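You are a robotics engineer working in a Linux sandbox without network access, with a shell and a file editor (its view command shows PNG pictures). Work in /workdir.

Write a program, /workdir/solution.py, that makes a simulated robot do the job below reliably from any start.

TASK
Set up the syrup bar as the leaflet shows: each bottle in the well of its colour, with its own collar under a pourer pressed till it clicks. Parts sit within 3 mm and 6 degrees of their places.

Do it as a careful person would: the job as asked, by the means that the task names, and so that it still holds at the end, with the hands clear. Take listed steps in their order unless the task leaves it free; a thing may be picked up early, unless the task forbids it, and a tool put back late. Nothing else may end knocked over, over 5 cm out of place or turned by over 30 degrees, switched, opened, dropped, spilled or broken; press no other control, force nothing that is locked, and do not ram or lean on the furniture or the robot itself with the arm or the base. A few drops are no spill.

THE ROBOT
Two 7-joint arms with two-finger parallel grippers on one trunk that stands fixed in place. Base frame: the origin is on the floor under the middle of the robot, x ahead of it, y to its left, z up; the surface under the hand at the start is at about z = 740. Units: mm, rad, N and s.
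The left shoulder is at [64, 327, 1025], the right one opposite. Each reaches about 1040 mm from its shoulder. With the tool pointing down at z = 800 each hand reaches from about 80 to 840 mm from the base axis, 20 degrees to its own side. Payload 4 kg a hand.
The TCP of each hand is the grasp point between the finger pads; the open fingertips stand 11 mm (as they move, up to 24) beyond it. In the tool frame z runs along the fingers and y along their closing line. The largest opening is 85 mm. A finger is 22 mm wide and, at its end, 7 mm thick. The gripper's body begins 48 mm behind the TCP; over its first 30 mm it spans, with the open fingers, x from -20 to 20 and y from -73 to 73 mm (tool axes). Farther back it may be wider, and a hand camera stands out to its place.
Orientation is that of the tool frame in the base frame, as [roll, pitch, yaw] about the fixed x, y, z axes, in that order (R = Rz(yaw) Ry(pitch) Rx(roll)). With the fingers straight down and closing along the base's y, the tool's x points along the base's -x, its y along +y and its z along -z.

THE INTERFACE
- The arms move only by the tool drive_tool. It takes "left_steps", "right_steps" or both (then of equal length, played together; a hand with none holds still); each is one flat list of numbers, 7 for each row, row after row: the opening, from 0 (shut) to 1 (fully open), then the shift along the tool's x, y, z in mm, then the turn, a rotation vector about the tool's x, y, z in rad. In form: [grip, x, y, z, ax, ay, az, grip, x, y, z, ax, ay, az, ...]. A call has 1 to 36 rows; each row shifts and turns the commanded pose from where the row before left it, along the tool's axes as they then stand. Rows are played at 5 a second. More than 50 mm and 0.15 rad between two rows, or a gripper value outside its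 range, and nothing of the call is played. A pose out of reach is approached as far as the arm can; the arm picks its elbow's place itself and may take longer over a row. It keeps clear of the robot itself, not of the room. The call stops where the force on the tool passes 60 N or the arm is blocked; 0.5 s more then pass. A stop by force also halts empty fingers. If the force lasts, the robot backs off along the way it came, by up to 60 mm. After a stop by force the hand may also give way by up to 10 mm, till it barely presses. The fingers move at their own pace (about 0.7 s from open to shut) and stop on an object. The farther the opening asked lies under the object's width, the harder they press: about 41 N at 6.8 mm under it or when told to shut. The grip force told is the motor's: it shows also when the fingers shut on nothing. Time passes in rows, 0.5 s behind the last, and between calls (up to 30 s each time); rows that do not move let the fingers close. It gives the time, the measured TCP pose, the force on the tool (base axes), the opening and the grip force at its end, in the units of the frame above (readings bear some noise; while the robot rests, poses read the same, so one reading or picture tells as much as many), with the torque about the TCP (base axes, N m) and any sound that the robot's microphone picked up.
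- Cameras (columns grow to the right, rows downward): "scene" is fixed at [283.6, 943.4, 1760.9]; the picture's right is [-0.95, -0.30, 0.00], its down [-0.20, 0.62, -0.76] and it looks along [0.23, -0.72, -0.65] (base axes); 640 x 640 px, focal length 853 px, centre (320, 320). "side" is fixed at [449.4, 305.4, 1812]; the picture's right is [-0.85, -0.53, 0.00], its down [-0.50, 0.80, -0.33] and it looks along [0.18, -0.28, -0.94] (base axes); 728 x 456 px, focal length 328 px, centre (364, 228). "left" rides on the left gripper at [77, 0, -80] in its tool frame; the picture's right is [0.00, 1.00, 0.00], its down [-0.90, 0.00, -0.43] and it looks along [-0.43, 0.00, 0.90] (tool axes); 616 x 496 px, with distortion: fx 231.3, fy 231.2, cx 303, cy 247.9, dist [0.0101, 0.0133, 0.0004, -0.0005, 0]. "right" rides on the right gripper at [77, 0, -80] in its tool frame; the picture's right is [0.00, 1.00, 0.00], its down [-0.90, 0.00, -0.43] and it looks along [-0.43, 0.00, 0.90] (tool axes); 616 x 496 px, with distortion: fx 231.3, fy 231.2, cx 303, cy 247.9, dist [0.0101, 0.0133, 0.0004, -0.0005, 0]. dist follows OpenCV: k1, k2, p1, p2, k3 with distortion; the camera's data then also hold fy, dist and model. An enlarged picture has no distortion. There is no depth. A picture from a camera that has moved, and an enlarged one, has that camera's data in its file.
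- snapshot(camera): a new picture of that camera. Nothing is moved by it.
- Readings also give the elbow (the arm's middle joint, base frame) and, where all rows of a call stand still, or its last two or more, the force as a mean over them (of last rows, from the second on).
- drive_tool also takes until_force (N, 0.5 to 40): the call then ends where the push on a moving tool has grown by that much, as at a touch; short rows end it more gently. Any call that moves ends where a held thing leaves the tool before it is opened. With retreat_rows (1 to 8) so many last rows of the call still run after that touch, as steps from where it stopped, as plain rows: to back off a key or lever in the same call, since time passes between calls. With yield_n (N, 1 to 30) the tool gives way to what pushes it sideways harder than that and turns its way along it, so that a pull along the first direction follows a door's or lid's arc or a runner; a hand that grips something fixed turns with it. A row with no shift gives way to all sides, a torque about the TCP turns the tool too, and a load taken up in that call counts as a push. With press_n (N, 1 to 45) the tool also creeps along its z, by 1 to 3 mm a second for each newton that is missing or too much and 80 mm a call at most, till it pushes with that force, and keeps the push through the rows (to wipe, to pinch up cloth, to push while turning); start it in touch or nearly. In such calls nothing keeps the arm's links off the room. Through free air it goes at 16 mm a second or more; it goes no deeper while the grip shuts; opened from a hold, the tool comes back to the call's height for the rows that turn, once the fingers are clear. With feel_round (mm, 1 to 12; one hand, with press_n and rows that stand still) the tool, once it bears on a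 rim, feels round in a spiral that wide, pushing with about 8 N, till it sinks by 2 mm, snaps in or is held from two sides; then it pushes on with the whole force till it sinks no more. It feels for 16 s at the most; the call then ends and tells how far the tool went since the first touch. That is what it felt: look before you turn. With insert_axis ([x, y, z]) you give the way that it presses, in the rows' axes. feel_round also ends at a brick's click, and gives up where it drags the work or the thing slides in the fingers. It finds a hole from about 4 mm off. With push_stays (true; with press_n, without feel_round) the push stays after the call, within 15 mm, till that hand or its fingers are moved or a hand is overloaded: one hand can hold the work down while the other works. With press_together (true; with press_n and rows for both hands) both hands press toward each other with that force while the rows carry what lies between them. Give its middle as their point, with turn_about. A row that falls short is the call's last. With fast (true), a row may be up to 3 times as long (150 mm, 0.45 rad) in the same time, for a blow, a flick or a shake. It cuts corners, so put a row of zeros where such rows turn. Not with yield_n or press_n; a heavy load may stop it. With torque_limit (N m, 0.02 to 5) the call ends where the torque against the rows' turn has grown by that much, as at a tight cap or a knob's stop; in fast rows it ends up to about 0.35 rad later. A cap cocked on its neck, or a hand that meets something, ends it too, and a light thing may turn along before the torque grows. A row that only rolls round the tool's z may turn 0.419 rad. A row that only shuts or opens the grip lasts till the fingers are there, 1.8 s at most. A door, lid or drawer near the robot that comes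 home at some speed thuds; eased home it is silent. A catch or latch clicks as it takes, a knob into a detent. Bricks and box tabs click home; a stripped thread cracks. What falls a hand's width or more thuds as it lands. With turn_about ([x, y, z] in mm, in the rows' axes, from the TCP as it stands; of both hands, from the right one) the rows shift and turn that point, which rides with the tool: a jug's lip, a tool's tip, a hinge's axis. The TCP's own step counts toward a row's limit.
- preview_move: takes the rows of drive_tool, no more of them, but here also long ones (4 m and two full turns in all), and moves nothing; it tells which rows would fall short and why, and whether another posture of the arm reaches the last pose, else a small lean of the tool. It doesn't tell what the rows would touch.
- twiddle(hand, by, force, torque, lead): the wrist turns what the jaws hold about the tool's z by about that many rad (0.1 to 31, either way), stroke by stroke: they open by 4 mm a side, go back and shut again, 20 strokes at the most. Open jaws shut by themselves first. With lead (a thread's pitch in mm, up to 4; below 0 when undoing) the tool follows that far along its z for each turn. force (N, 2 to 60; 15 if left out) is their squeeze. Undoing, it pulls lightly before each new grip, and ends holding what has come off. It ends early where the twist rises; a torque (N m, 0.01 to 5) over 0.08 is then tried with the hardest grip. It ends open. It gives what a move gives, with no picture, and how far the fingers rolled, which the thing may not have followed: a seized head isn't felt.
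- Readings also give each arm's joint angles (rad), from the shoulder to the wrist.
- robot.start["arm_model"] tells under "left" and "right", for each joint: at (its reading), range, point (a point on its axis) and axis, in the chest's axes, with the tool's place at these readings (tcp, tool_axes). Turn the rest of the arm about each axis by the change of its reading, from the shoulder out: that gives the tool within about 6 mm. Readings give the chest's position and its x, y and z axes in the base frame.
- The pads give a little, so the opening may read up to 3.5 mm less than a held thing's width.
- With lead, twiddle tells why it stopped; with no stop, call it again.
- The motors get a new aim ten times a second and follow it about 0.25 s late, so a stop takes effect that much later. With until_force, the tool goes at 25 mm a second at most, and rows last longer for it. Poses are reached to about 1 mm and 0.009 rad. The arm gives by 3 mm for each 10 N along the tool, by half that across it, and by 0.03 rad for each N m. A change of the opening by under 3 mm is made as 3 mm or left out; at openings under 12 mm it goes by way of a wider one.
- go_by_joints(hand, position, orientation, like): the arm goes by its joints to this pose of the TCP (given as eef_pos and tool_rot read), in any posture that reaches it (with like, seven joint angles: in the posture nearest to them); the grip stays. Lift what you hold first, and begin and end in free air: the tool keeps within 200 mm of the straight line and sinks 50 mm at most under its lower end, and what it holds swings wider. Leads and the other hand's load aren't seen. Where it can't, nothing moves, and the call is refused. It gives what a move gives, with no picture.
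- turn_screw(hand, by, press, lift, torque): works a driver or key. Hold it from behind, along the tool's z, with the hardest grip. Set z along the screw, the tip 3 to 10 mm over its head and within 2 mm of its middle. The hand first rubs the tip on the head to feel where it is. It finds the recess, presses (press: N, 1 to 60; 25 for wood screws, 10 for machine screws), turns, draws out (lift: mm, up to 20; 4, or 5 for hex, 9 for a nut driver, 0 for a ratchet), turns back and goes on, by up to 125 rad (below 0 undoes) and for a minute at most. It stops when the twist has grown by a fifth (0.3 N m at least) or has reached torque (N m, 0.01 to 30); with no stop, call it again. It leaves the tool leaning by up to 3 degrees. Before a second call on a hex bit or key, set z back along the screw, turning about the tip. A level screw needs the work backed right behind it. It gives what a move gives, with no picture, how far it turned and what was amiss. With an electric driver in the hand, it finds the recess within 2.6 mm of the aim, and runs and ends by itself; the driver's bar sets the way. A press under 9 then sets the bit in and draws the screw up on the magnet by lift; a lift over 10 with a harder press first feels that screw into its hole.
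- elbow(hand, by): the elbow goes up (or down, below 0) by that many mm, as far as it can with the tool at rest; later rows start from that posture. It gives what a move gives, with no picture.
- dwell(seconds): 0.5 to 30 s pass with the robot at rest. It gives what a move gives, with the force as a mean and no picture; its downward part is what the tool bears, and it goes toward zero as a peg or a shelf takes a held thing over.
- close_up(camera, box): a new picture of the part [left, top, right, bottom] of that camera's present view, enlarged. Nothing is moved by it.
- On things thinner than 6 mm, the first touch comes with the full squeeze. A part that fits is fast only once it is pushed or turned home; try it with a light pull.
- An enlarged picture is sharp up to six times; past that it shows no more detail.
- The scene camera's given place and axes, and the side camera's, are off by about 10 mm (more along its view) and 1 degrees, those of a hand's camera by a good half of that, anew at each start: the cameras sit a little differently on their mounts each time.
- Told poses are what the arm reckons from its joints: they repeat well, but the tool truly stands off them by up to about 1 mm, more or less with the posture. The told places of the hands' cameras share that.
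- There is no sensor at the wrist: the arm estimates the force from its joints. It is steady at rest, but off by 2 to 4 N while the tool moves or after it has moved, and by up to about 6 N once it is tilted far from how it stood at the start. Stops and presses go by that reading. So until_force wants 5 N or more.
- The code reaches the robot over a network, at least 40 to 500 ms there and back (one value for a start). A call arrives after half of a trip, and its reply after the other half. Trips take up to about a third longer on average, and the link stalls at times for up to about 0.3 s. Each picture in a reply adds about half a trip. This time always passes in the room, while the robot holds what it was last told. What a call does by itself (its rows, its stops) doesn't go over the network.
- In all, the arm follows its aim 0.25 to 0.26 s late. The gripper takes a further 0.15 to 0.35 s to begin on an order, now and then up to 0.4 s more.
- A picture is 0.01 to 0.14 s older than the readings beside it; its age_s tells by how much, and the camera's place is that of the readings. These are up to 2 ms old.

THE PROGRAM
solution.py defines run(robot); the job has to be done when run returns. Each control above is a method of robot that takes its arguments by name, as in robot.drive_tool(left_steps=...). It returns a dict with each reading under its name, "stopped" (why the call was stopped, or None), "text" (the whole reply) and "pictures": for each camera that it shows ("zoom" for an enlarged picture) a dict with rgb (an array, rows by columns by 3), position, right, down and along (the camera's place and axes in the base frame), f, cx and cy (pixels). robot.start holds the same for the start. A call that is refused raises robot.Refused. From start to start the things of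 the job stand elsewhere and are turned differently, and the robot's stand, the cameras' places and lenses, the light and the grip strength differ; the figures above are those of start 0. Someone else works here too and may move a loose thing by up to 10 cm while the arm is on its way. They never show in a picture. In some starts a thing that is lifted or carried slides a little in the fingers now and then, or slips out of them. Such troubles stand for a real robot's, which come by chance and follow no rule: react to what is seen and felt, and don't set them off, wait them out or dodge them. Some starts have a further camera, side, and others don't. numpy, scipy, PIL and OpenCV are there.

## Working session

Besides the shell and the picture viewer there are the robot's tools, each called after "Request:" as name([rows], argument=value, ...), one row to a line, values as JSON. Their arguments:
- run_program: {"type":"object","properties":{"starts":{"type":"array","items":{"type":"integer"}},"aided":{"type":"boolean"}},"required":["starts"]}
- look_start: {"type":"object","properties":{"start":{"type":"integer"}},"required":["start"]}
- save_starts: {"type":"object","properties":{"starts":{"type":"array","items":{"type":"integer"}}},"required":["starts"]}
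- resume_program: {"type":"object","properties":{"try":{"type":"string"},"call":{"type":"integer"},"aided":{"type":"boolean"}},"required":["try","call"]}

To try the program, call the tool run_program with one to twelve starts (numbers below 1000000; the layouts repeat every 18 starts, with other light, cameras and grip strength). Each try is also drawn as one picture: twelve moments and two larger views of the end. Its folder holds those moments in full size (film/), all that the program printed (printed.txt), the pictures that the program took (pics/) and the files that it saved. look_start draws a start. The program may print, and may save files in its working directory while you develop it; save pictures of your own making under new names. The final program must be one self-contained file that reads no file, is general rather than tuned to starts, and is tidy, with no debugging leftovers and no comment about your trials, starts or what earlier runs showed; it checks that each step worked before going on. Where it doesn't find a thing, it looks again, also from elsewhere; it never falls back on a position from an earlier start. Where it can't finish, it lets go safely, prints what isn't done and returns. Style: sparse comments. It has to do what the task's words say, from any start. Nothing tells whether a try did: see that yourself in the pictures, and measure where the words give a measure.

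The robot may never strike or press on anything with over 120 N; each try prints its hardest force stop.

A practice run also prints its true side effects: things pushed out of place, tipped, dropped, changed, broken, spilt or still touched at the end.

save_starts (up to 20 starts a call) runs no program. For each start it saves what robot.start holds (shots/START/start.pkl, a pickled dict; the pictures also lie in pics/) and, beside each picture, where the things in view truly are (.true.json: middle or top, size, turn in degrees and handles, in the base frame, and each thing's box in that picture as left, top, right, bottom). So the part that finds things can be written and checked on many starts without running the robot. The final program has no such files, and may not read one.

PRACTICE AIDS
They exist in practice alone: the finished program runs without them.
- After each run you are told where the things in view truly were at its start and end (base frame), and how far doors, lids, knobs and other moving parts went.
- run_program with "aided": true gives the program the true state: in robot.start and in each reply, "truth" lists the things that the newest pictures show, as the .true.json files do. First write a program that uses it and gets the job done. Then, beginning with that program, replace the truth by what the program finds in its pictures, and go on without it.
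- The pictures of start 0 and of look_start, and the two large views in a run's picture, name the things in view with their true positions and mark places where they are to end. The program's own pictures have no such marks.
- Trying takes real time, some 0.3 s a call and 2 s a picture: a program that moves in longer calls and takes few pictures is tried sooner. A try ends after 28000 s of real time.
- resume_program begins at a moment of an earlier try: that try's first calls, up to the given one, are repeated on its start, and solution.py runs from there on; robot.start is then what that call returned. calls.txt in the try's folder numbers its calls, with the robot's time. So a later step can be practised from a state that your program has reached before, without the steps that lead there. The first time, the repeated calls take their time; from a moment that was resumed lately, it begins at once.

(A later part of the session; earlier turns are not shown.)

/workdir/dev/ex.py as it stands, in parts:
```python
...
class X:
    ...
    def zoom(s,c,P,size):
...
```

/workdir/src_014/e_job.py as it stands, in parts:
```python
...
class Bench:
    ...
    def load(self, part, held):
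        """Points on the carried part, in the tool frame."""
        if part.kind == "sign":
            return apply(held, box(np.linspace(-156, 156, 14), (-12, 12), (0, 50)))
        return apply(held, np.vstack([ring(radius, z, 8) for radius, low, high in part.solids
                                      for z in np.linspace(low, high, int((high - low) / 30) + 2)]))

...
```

View /workdir/v/ends038.png

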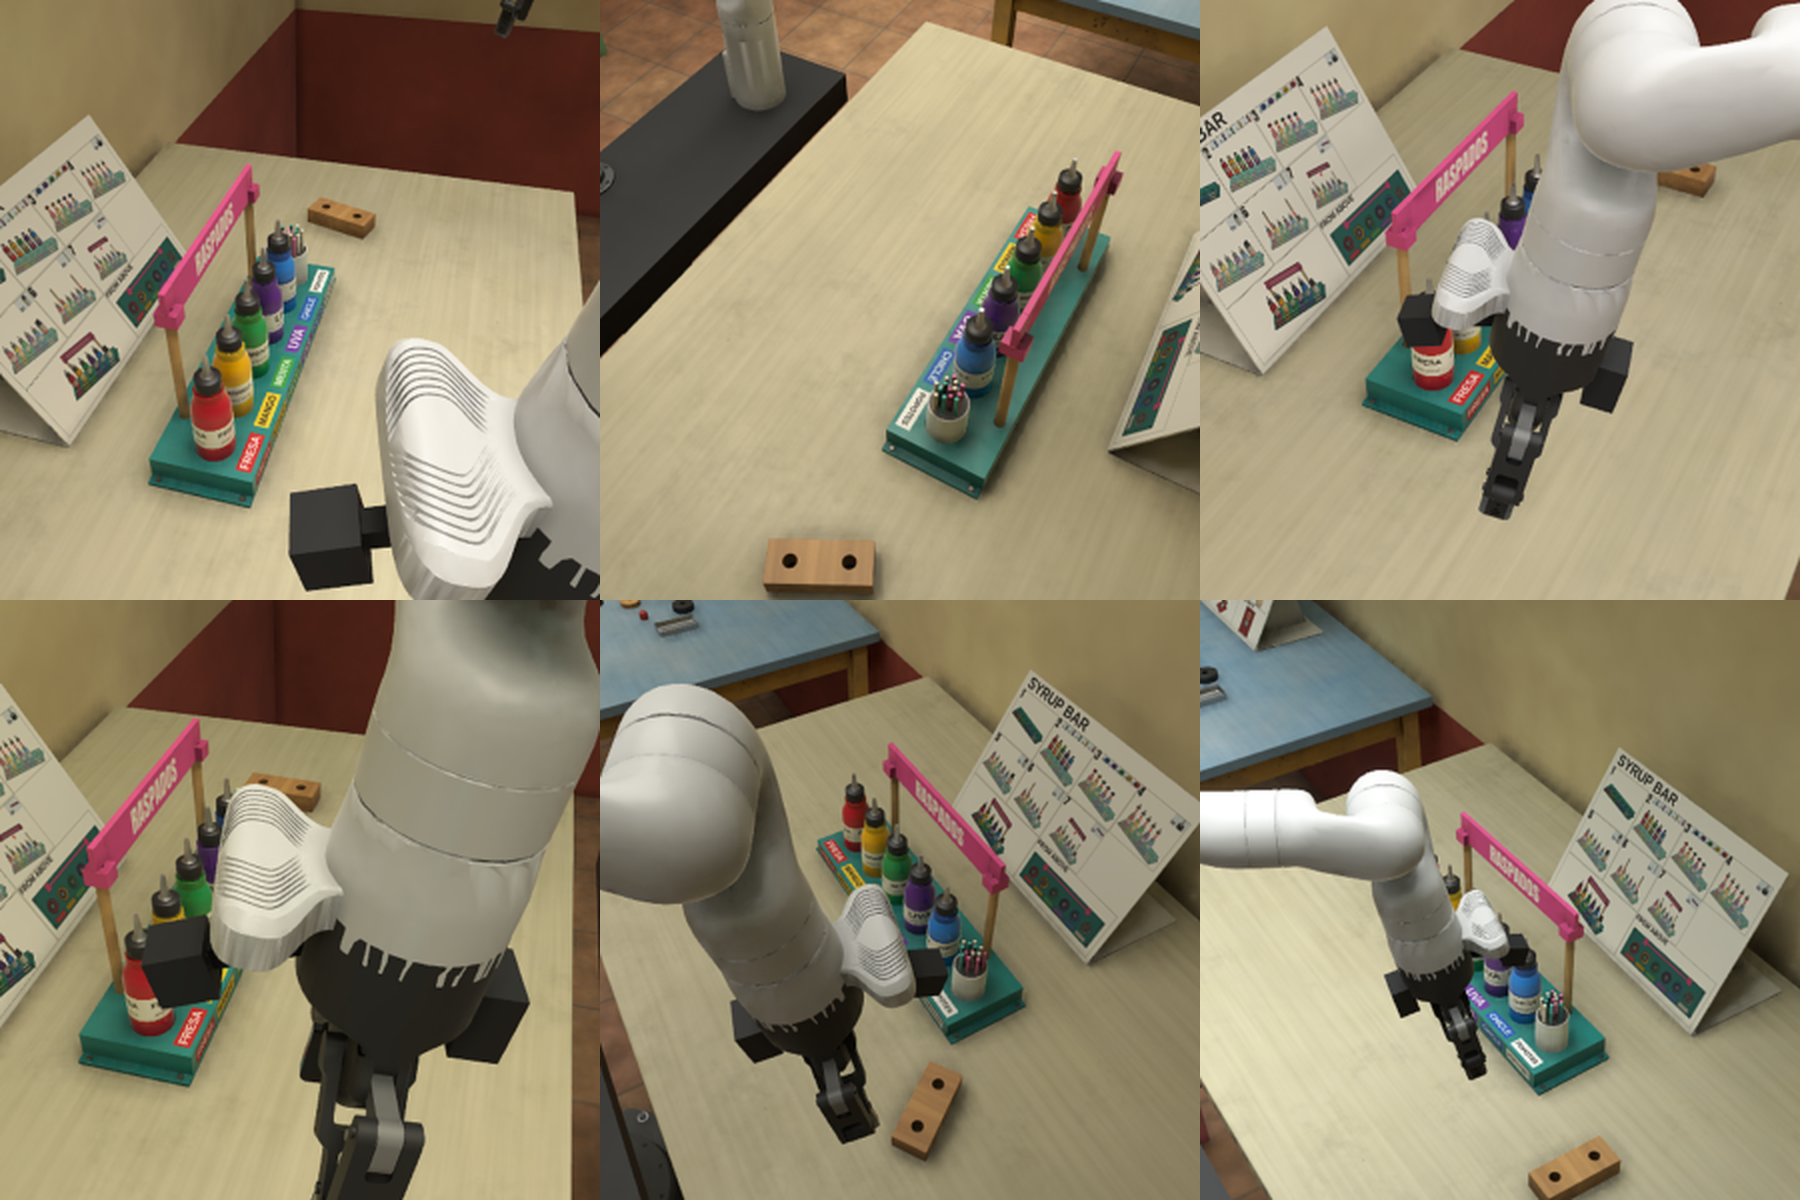

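```bash
cd /workdir; python3 - <<'E'
from PIL import Image, ImageDraw
import glob
rows=[]
for r in ('037_start56','038_start60','038_start63'):
    fs=sorted(glob.glob(f'/workdir/runs/{r}/pics/*.png'))
    rows.append((r,fs[-4:]))
m=Image.new('RGB',(4*480,3*386))
d=ImageDraw.Draw(m)
for j,(r,fs) in enumerate(rows):
    for k,f in enumerate(fs):
        m.paste(Image.open(f).convert('RGB').resize((480,386),Image.LANCZOS),(480*k,386*j)); d.text((480*k+4,386*j+4),r+' '+f.split('/')[-1],fill=(255,255,0))
m.save('/workdir/v/last.png')
E
```

```text
(no output)
```

View /workdir/v/last.png

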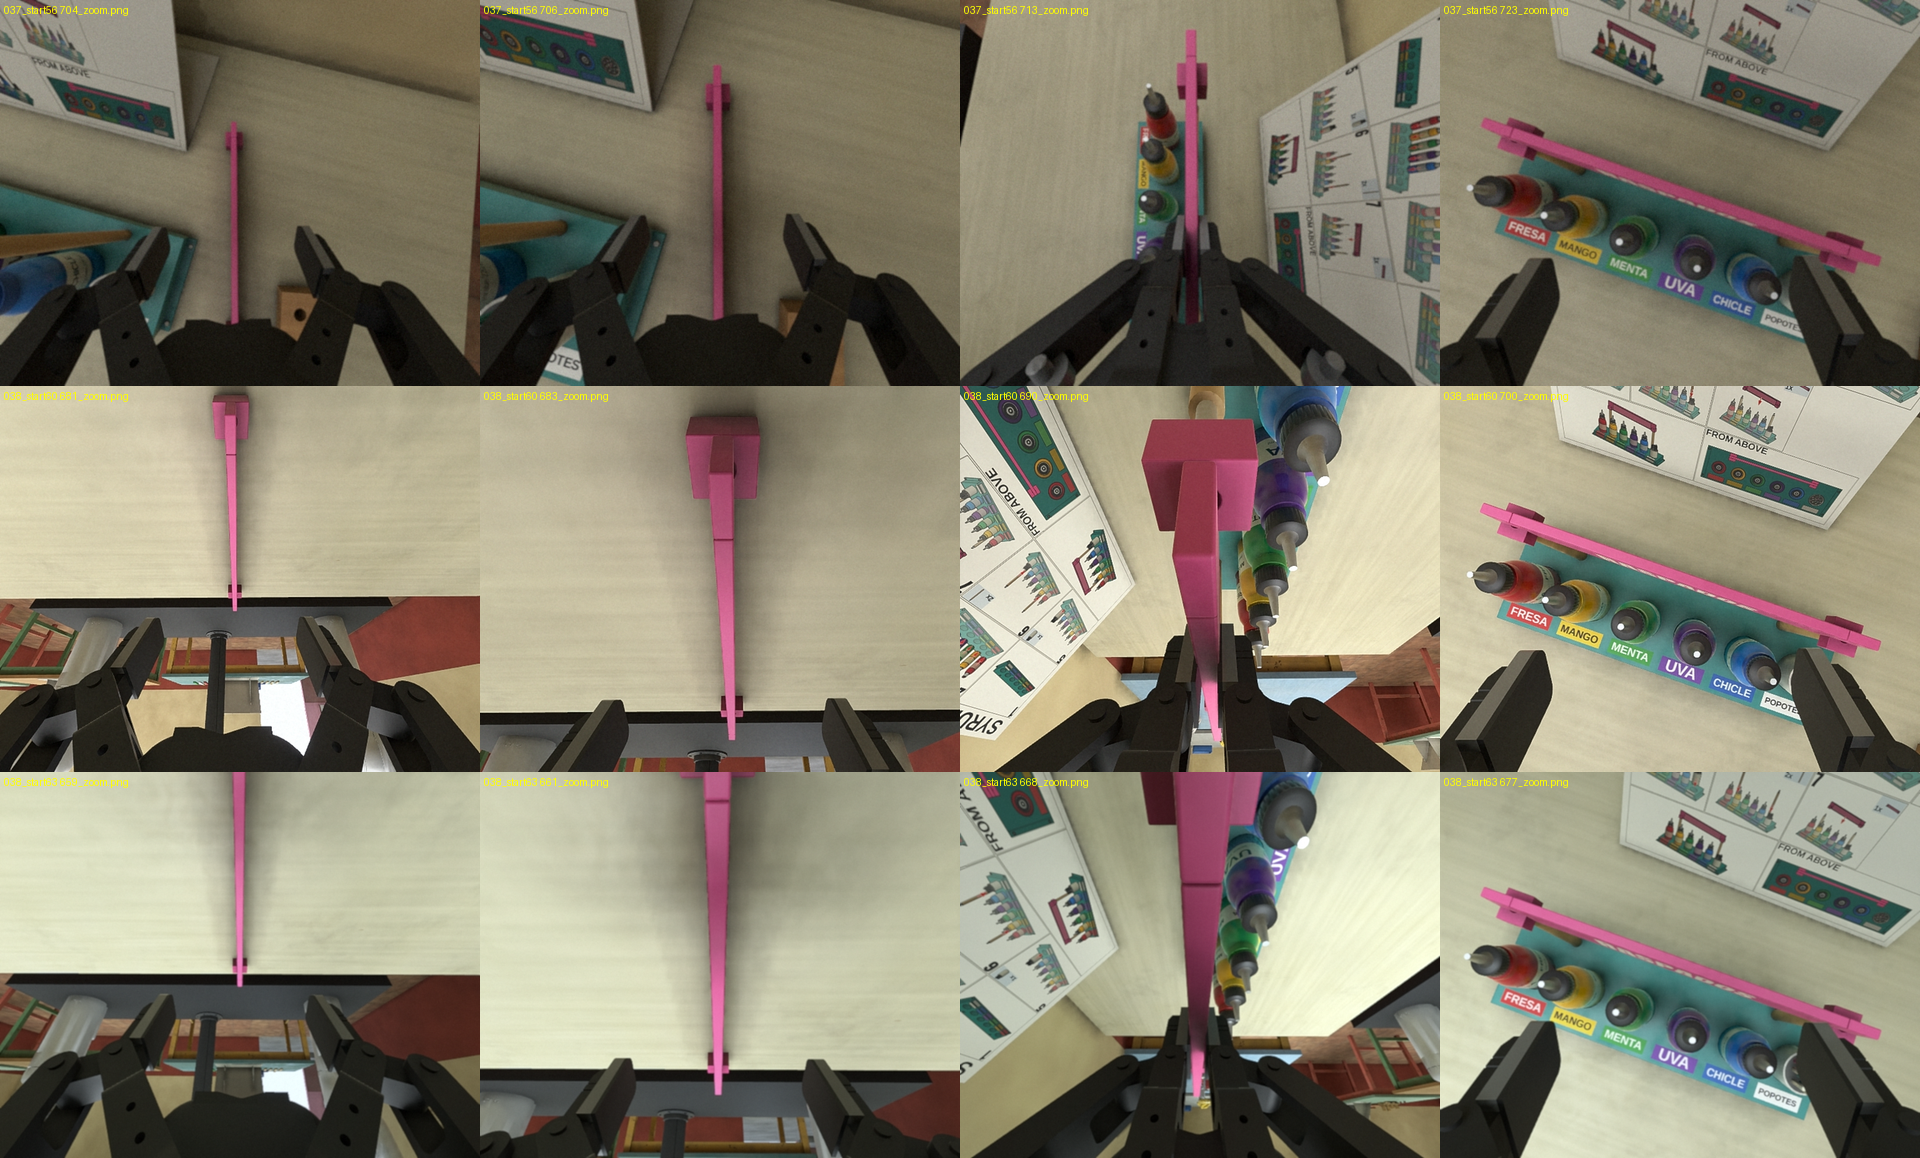

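```bash
cd /workdir; cat > dev/t44.py <<'E'
import glob,json,sys,re
import numpy as np
from PIL import Image, ImageDraw
def events(r):
    fs=sorted(glob.glob(f'/workdir/runs/{r}/pics/*zoom.png'))
    calls=[l.split() for l in open(f'/workdir/runs/{r}/calls.txt')]
    cu=[int(c[0]) for c in calls if c[3]=='close_up']
    assert len(cu)==len(fs),(len(cu),len(fs))
    names=[c[3] for c in calls]
    st=[k for k,n in enumerate(cu) if names[n-3:n]==['preview_move','drive_tool','close_up']]
    ev=[]
    for k in st:
        if all(k+j in st and cu[k+j]-cu[k+j-1]<=5 for j in (1,2,3)) and (not ev or k-ev[-1][1]>14): ev.append([k,k])
    return fs,cu,[e[0] for e in ev if e[0]>12]
if __name__=='__main__':
    for r in sorted(glob.glob('/workdir/runs/03[78]_*')):
        r=r.split('/')[-1]; fs,cu,ev=events(r)
        print(r,[(k,cu[k]) for k in ev],[l.strip()[15:] for l in open(f'/workdir/runs/{r}/printed.txt') if 'again' in l])
E
python3 dev/t44.py
```

```text
037_start47 [(76, 410)] ['the pourer is not where it was.']
037_start50 [(35, 147), (57, 223), (108, 482)] ['the blue bottle slipped out.', 'the green collar is not where it was.', 'the pourer slipped out.']
037_start54 [] []
037_start55 [(38, 164), (94, 465)] ['the fingers missed the green collar.', 'the pourer is not where it was.']
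037_start56 [(22, 84), (56, 221), (113, 543)] ['the red bottle slipped out.', 'the green collar is not where it was.', 'the cup slipped out.']
037_start57 [(20, 78), (96, 490)] ['the red bottle slipped out.', 'the pourer slipped out.']
038_start58 [(46, 208)] ['the fingers missed the yellow collar.']
038_start59 [] []
038_start60 [(26, 104), (60, 245)] ['the red bottle slipped out.', 'the fingers missed the red collar.']
038_start61 [] []
038_start62 [(42, 185)] ['the fingers missed the red collar.']
038_start63 [(40, 182)] ['the fingers missed the blue collar.']
```

```bash
cd /workdir/dev; cat > t45.py <<'E'
from t44 import *
def sheet(items,out,offs):
    W,H=300,242
    m=Image.new('RGB',(len(offs)*W,len(items)*H)); d=ImageDraw.Draw(m)
    for j,(r,e) in enumerate(items):
        fs,cu,ev=events(r); k=ev[e]
        for i,o in enumerate(offs):
            m.paste(Image.open(fs[k+o]).convert('RGB').resize((W,H),Image.LANCZOS),(W*i,H*j)); d.text((W*i+3,H*j+3),f'{r[-2:]} call {cu[k+o]}',fill=(255,0,0))
    m.save(out)
sheet([('037_start55',0),('038_start58',0),('038_start60',1),('038_start62',0),('038_start63',0)],'/workdir/v/miss.png',(-2,-1,0,2,6,7))
sheet([('037_start50',0),('037_start50',2),('037_start56',0),('037_start56',2),('037_start57',0),('037_start57',1),('038_start60',0)],'/workdir/v/slip.png',(-2,-1,0,2,6,7))
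E
python3 t45.py
```

```text
(no output)
```

View /workdir/v/miss.png

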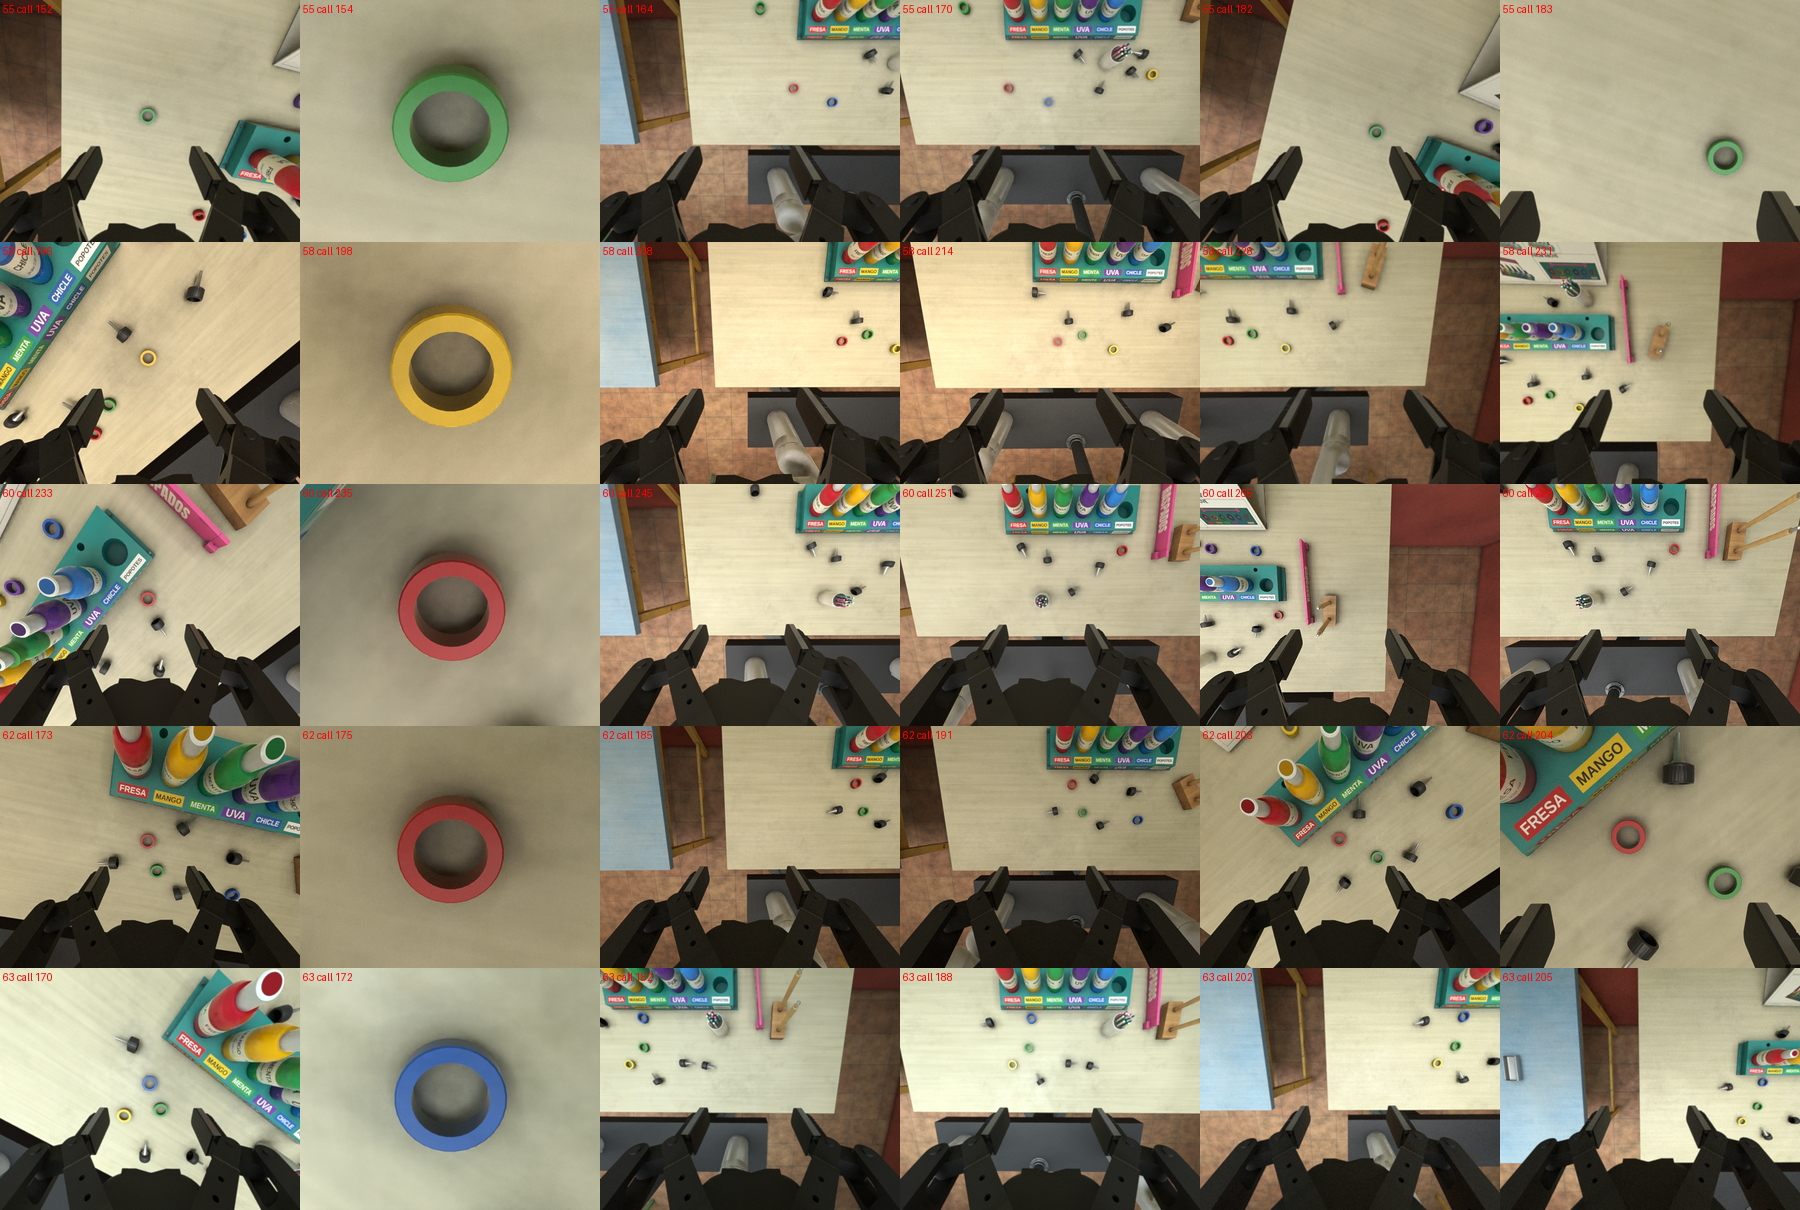

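View /workdir/v/slip.png

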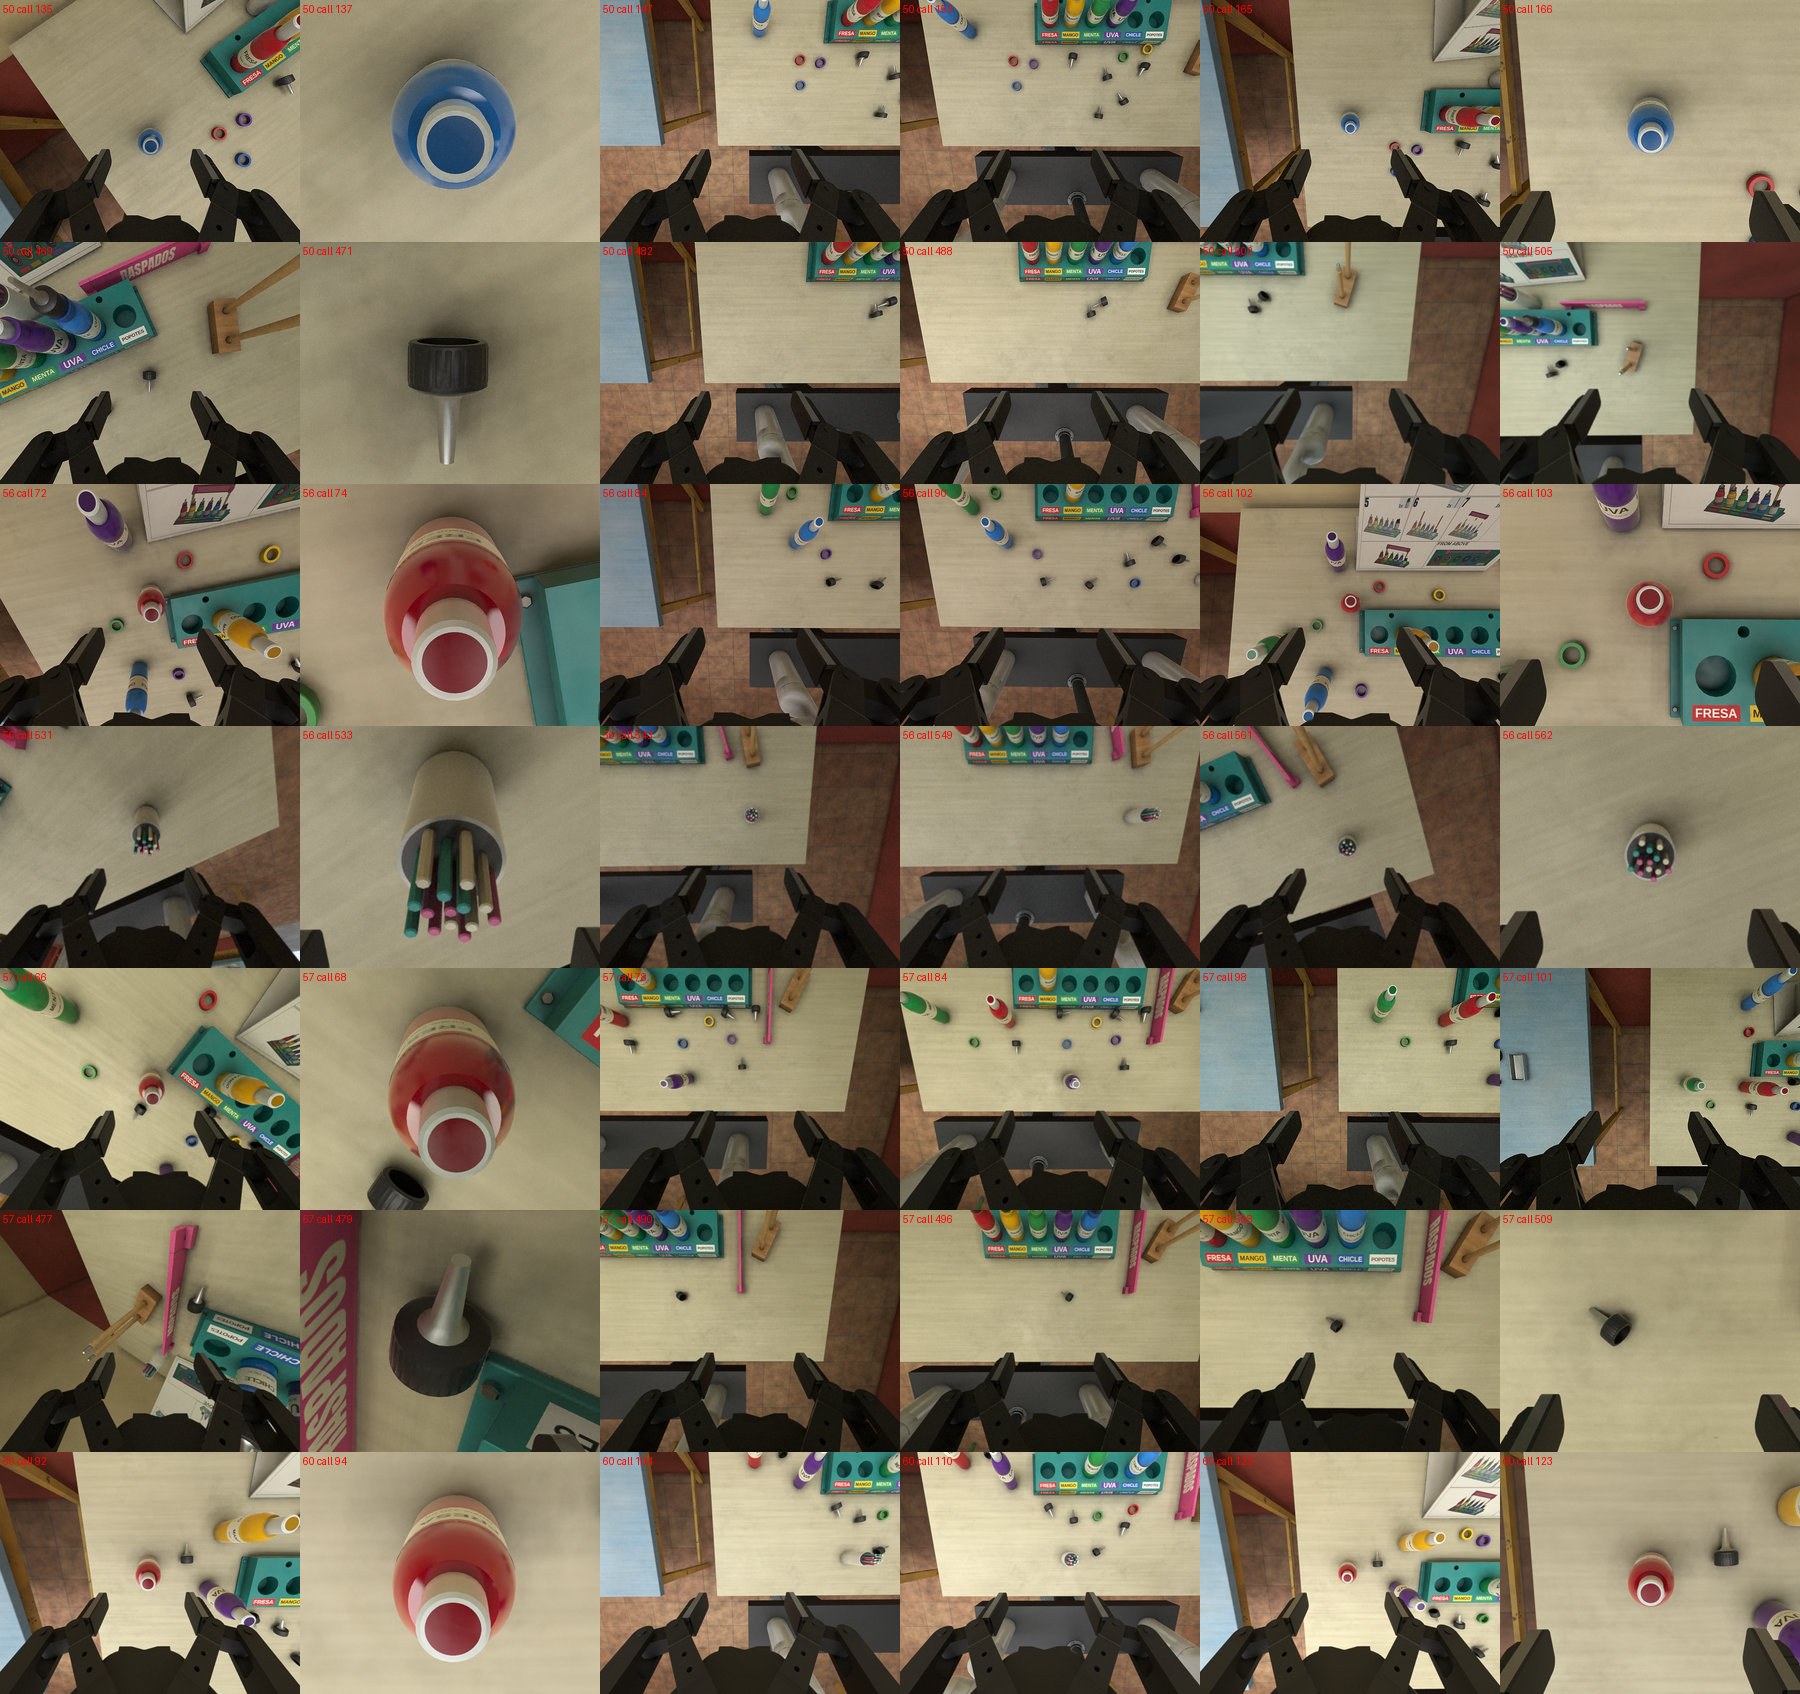

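```bash
cd /workdir/dev; cat > t46.py <<'E'
from t44 import *
import cv2
H={'red':0,'yellow':48,'green':125,'blue':222}
def where(f,col):
    d=json.load(open(f[:-4]+'.json')); im=np.array(Image.open(f).convert('RGB'))
    if d['f']<800: return None
    h,s,v=cv2.split(cv2.cvtColor(np.float32(im)/255,cv2.COLOR_RGB2HSV))
    m=np.uint8((abs((h-H[col]+180)%360-180)<22)&(s>(0.62 if col=='yellow' else .36)))
    cs,_=cv2.findContours(m,cv2.RETR_EXTERNAL,cv2.CHAIN_APPROX_NONE)
    if not cs: return None
    c=max(cs,key=cv2.contourArea); (u,v),r=cv2.minEnclosingCircle(c)
    if r<80 or abs(u-308)>60 or abs(v-248)>60: return None
    ray=np.array(d['along'])+np.array(d['right'])*(u-d['cx'])/d['f']+np.array(d['down'])*(v-d['cy'])/d['f']
    p=np.array(d['position']); return (p+ray*(748-p[2])/ray[2])[:2].round()
for r,e,col,true in [('037_start55',0,'green',(719,499)),('038_start58',0,'yellow',(439,-162)),('038_start60',1,'red',(565,-198)),('038_start62',0,'red',(534,30)),('038_start63',0,'blue',(520,96))]:
    fs,cu,ev=events(r); k=ev[e]
    a=where(fs[k-1],col)
    nxt=next(((cu[j],w) for j in range(k+10,len(fs)) if (w:=where(fs[j],col)) is not None),None)
    print(r,col,'true at start',true,'close look before',a,'next close look',nxt,'moved',np.linalg.norm(nxt[1]-a).round())
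E
python3 t46.py; md5sum /workdir/solution.py; grep -n "open(\|import " /workdir/solution.py
```

```text
037_start55 green true at start (719, 499) close look before [716. 503.] next close look (297, array([714., 424.])) moved 79.0
038_start58 yellow true at start (439, -162) close look before [ 440. -163.] next close look (299, array([ 375., -130.])) moved 73.0
038_start60 red true at start (565, -198) close look before [ 568. -197.] next close look (355, array([ 562., -249.])) moved 52.0
038_start62 red true at start (534, 30) close look before [535.  33.] next close look (297, array([567.,  37.])) moved 32.0
038_start63 blue true at start (520, 96) close look before [523.  97.] next close look (294, array([589.,  19.])) moved 102.0
2f81121f169f8a97306e8687083f8cbd  /workdir/solution.py
2:from itertools import chain, product
4:import cv2
5:import numpy as np
6:from scipy.ndimage import gaussian_filter1d, map_coordinates
7:from scipy.optimize import linear_sum_assignment
8:from scipy.spatial.transform import Rotation
```

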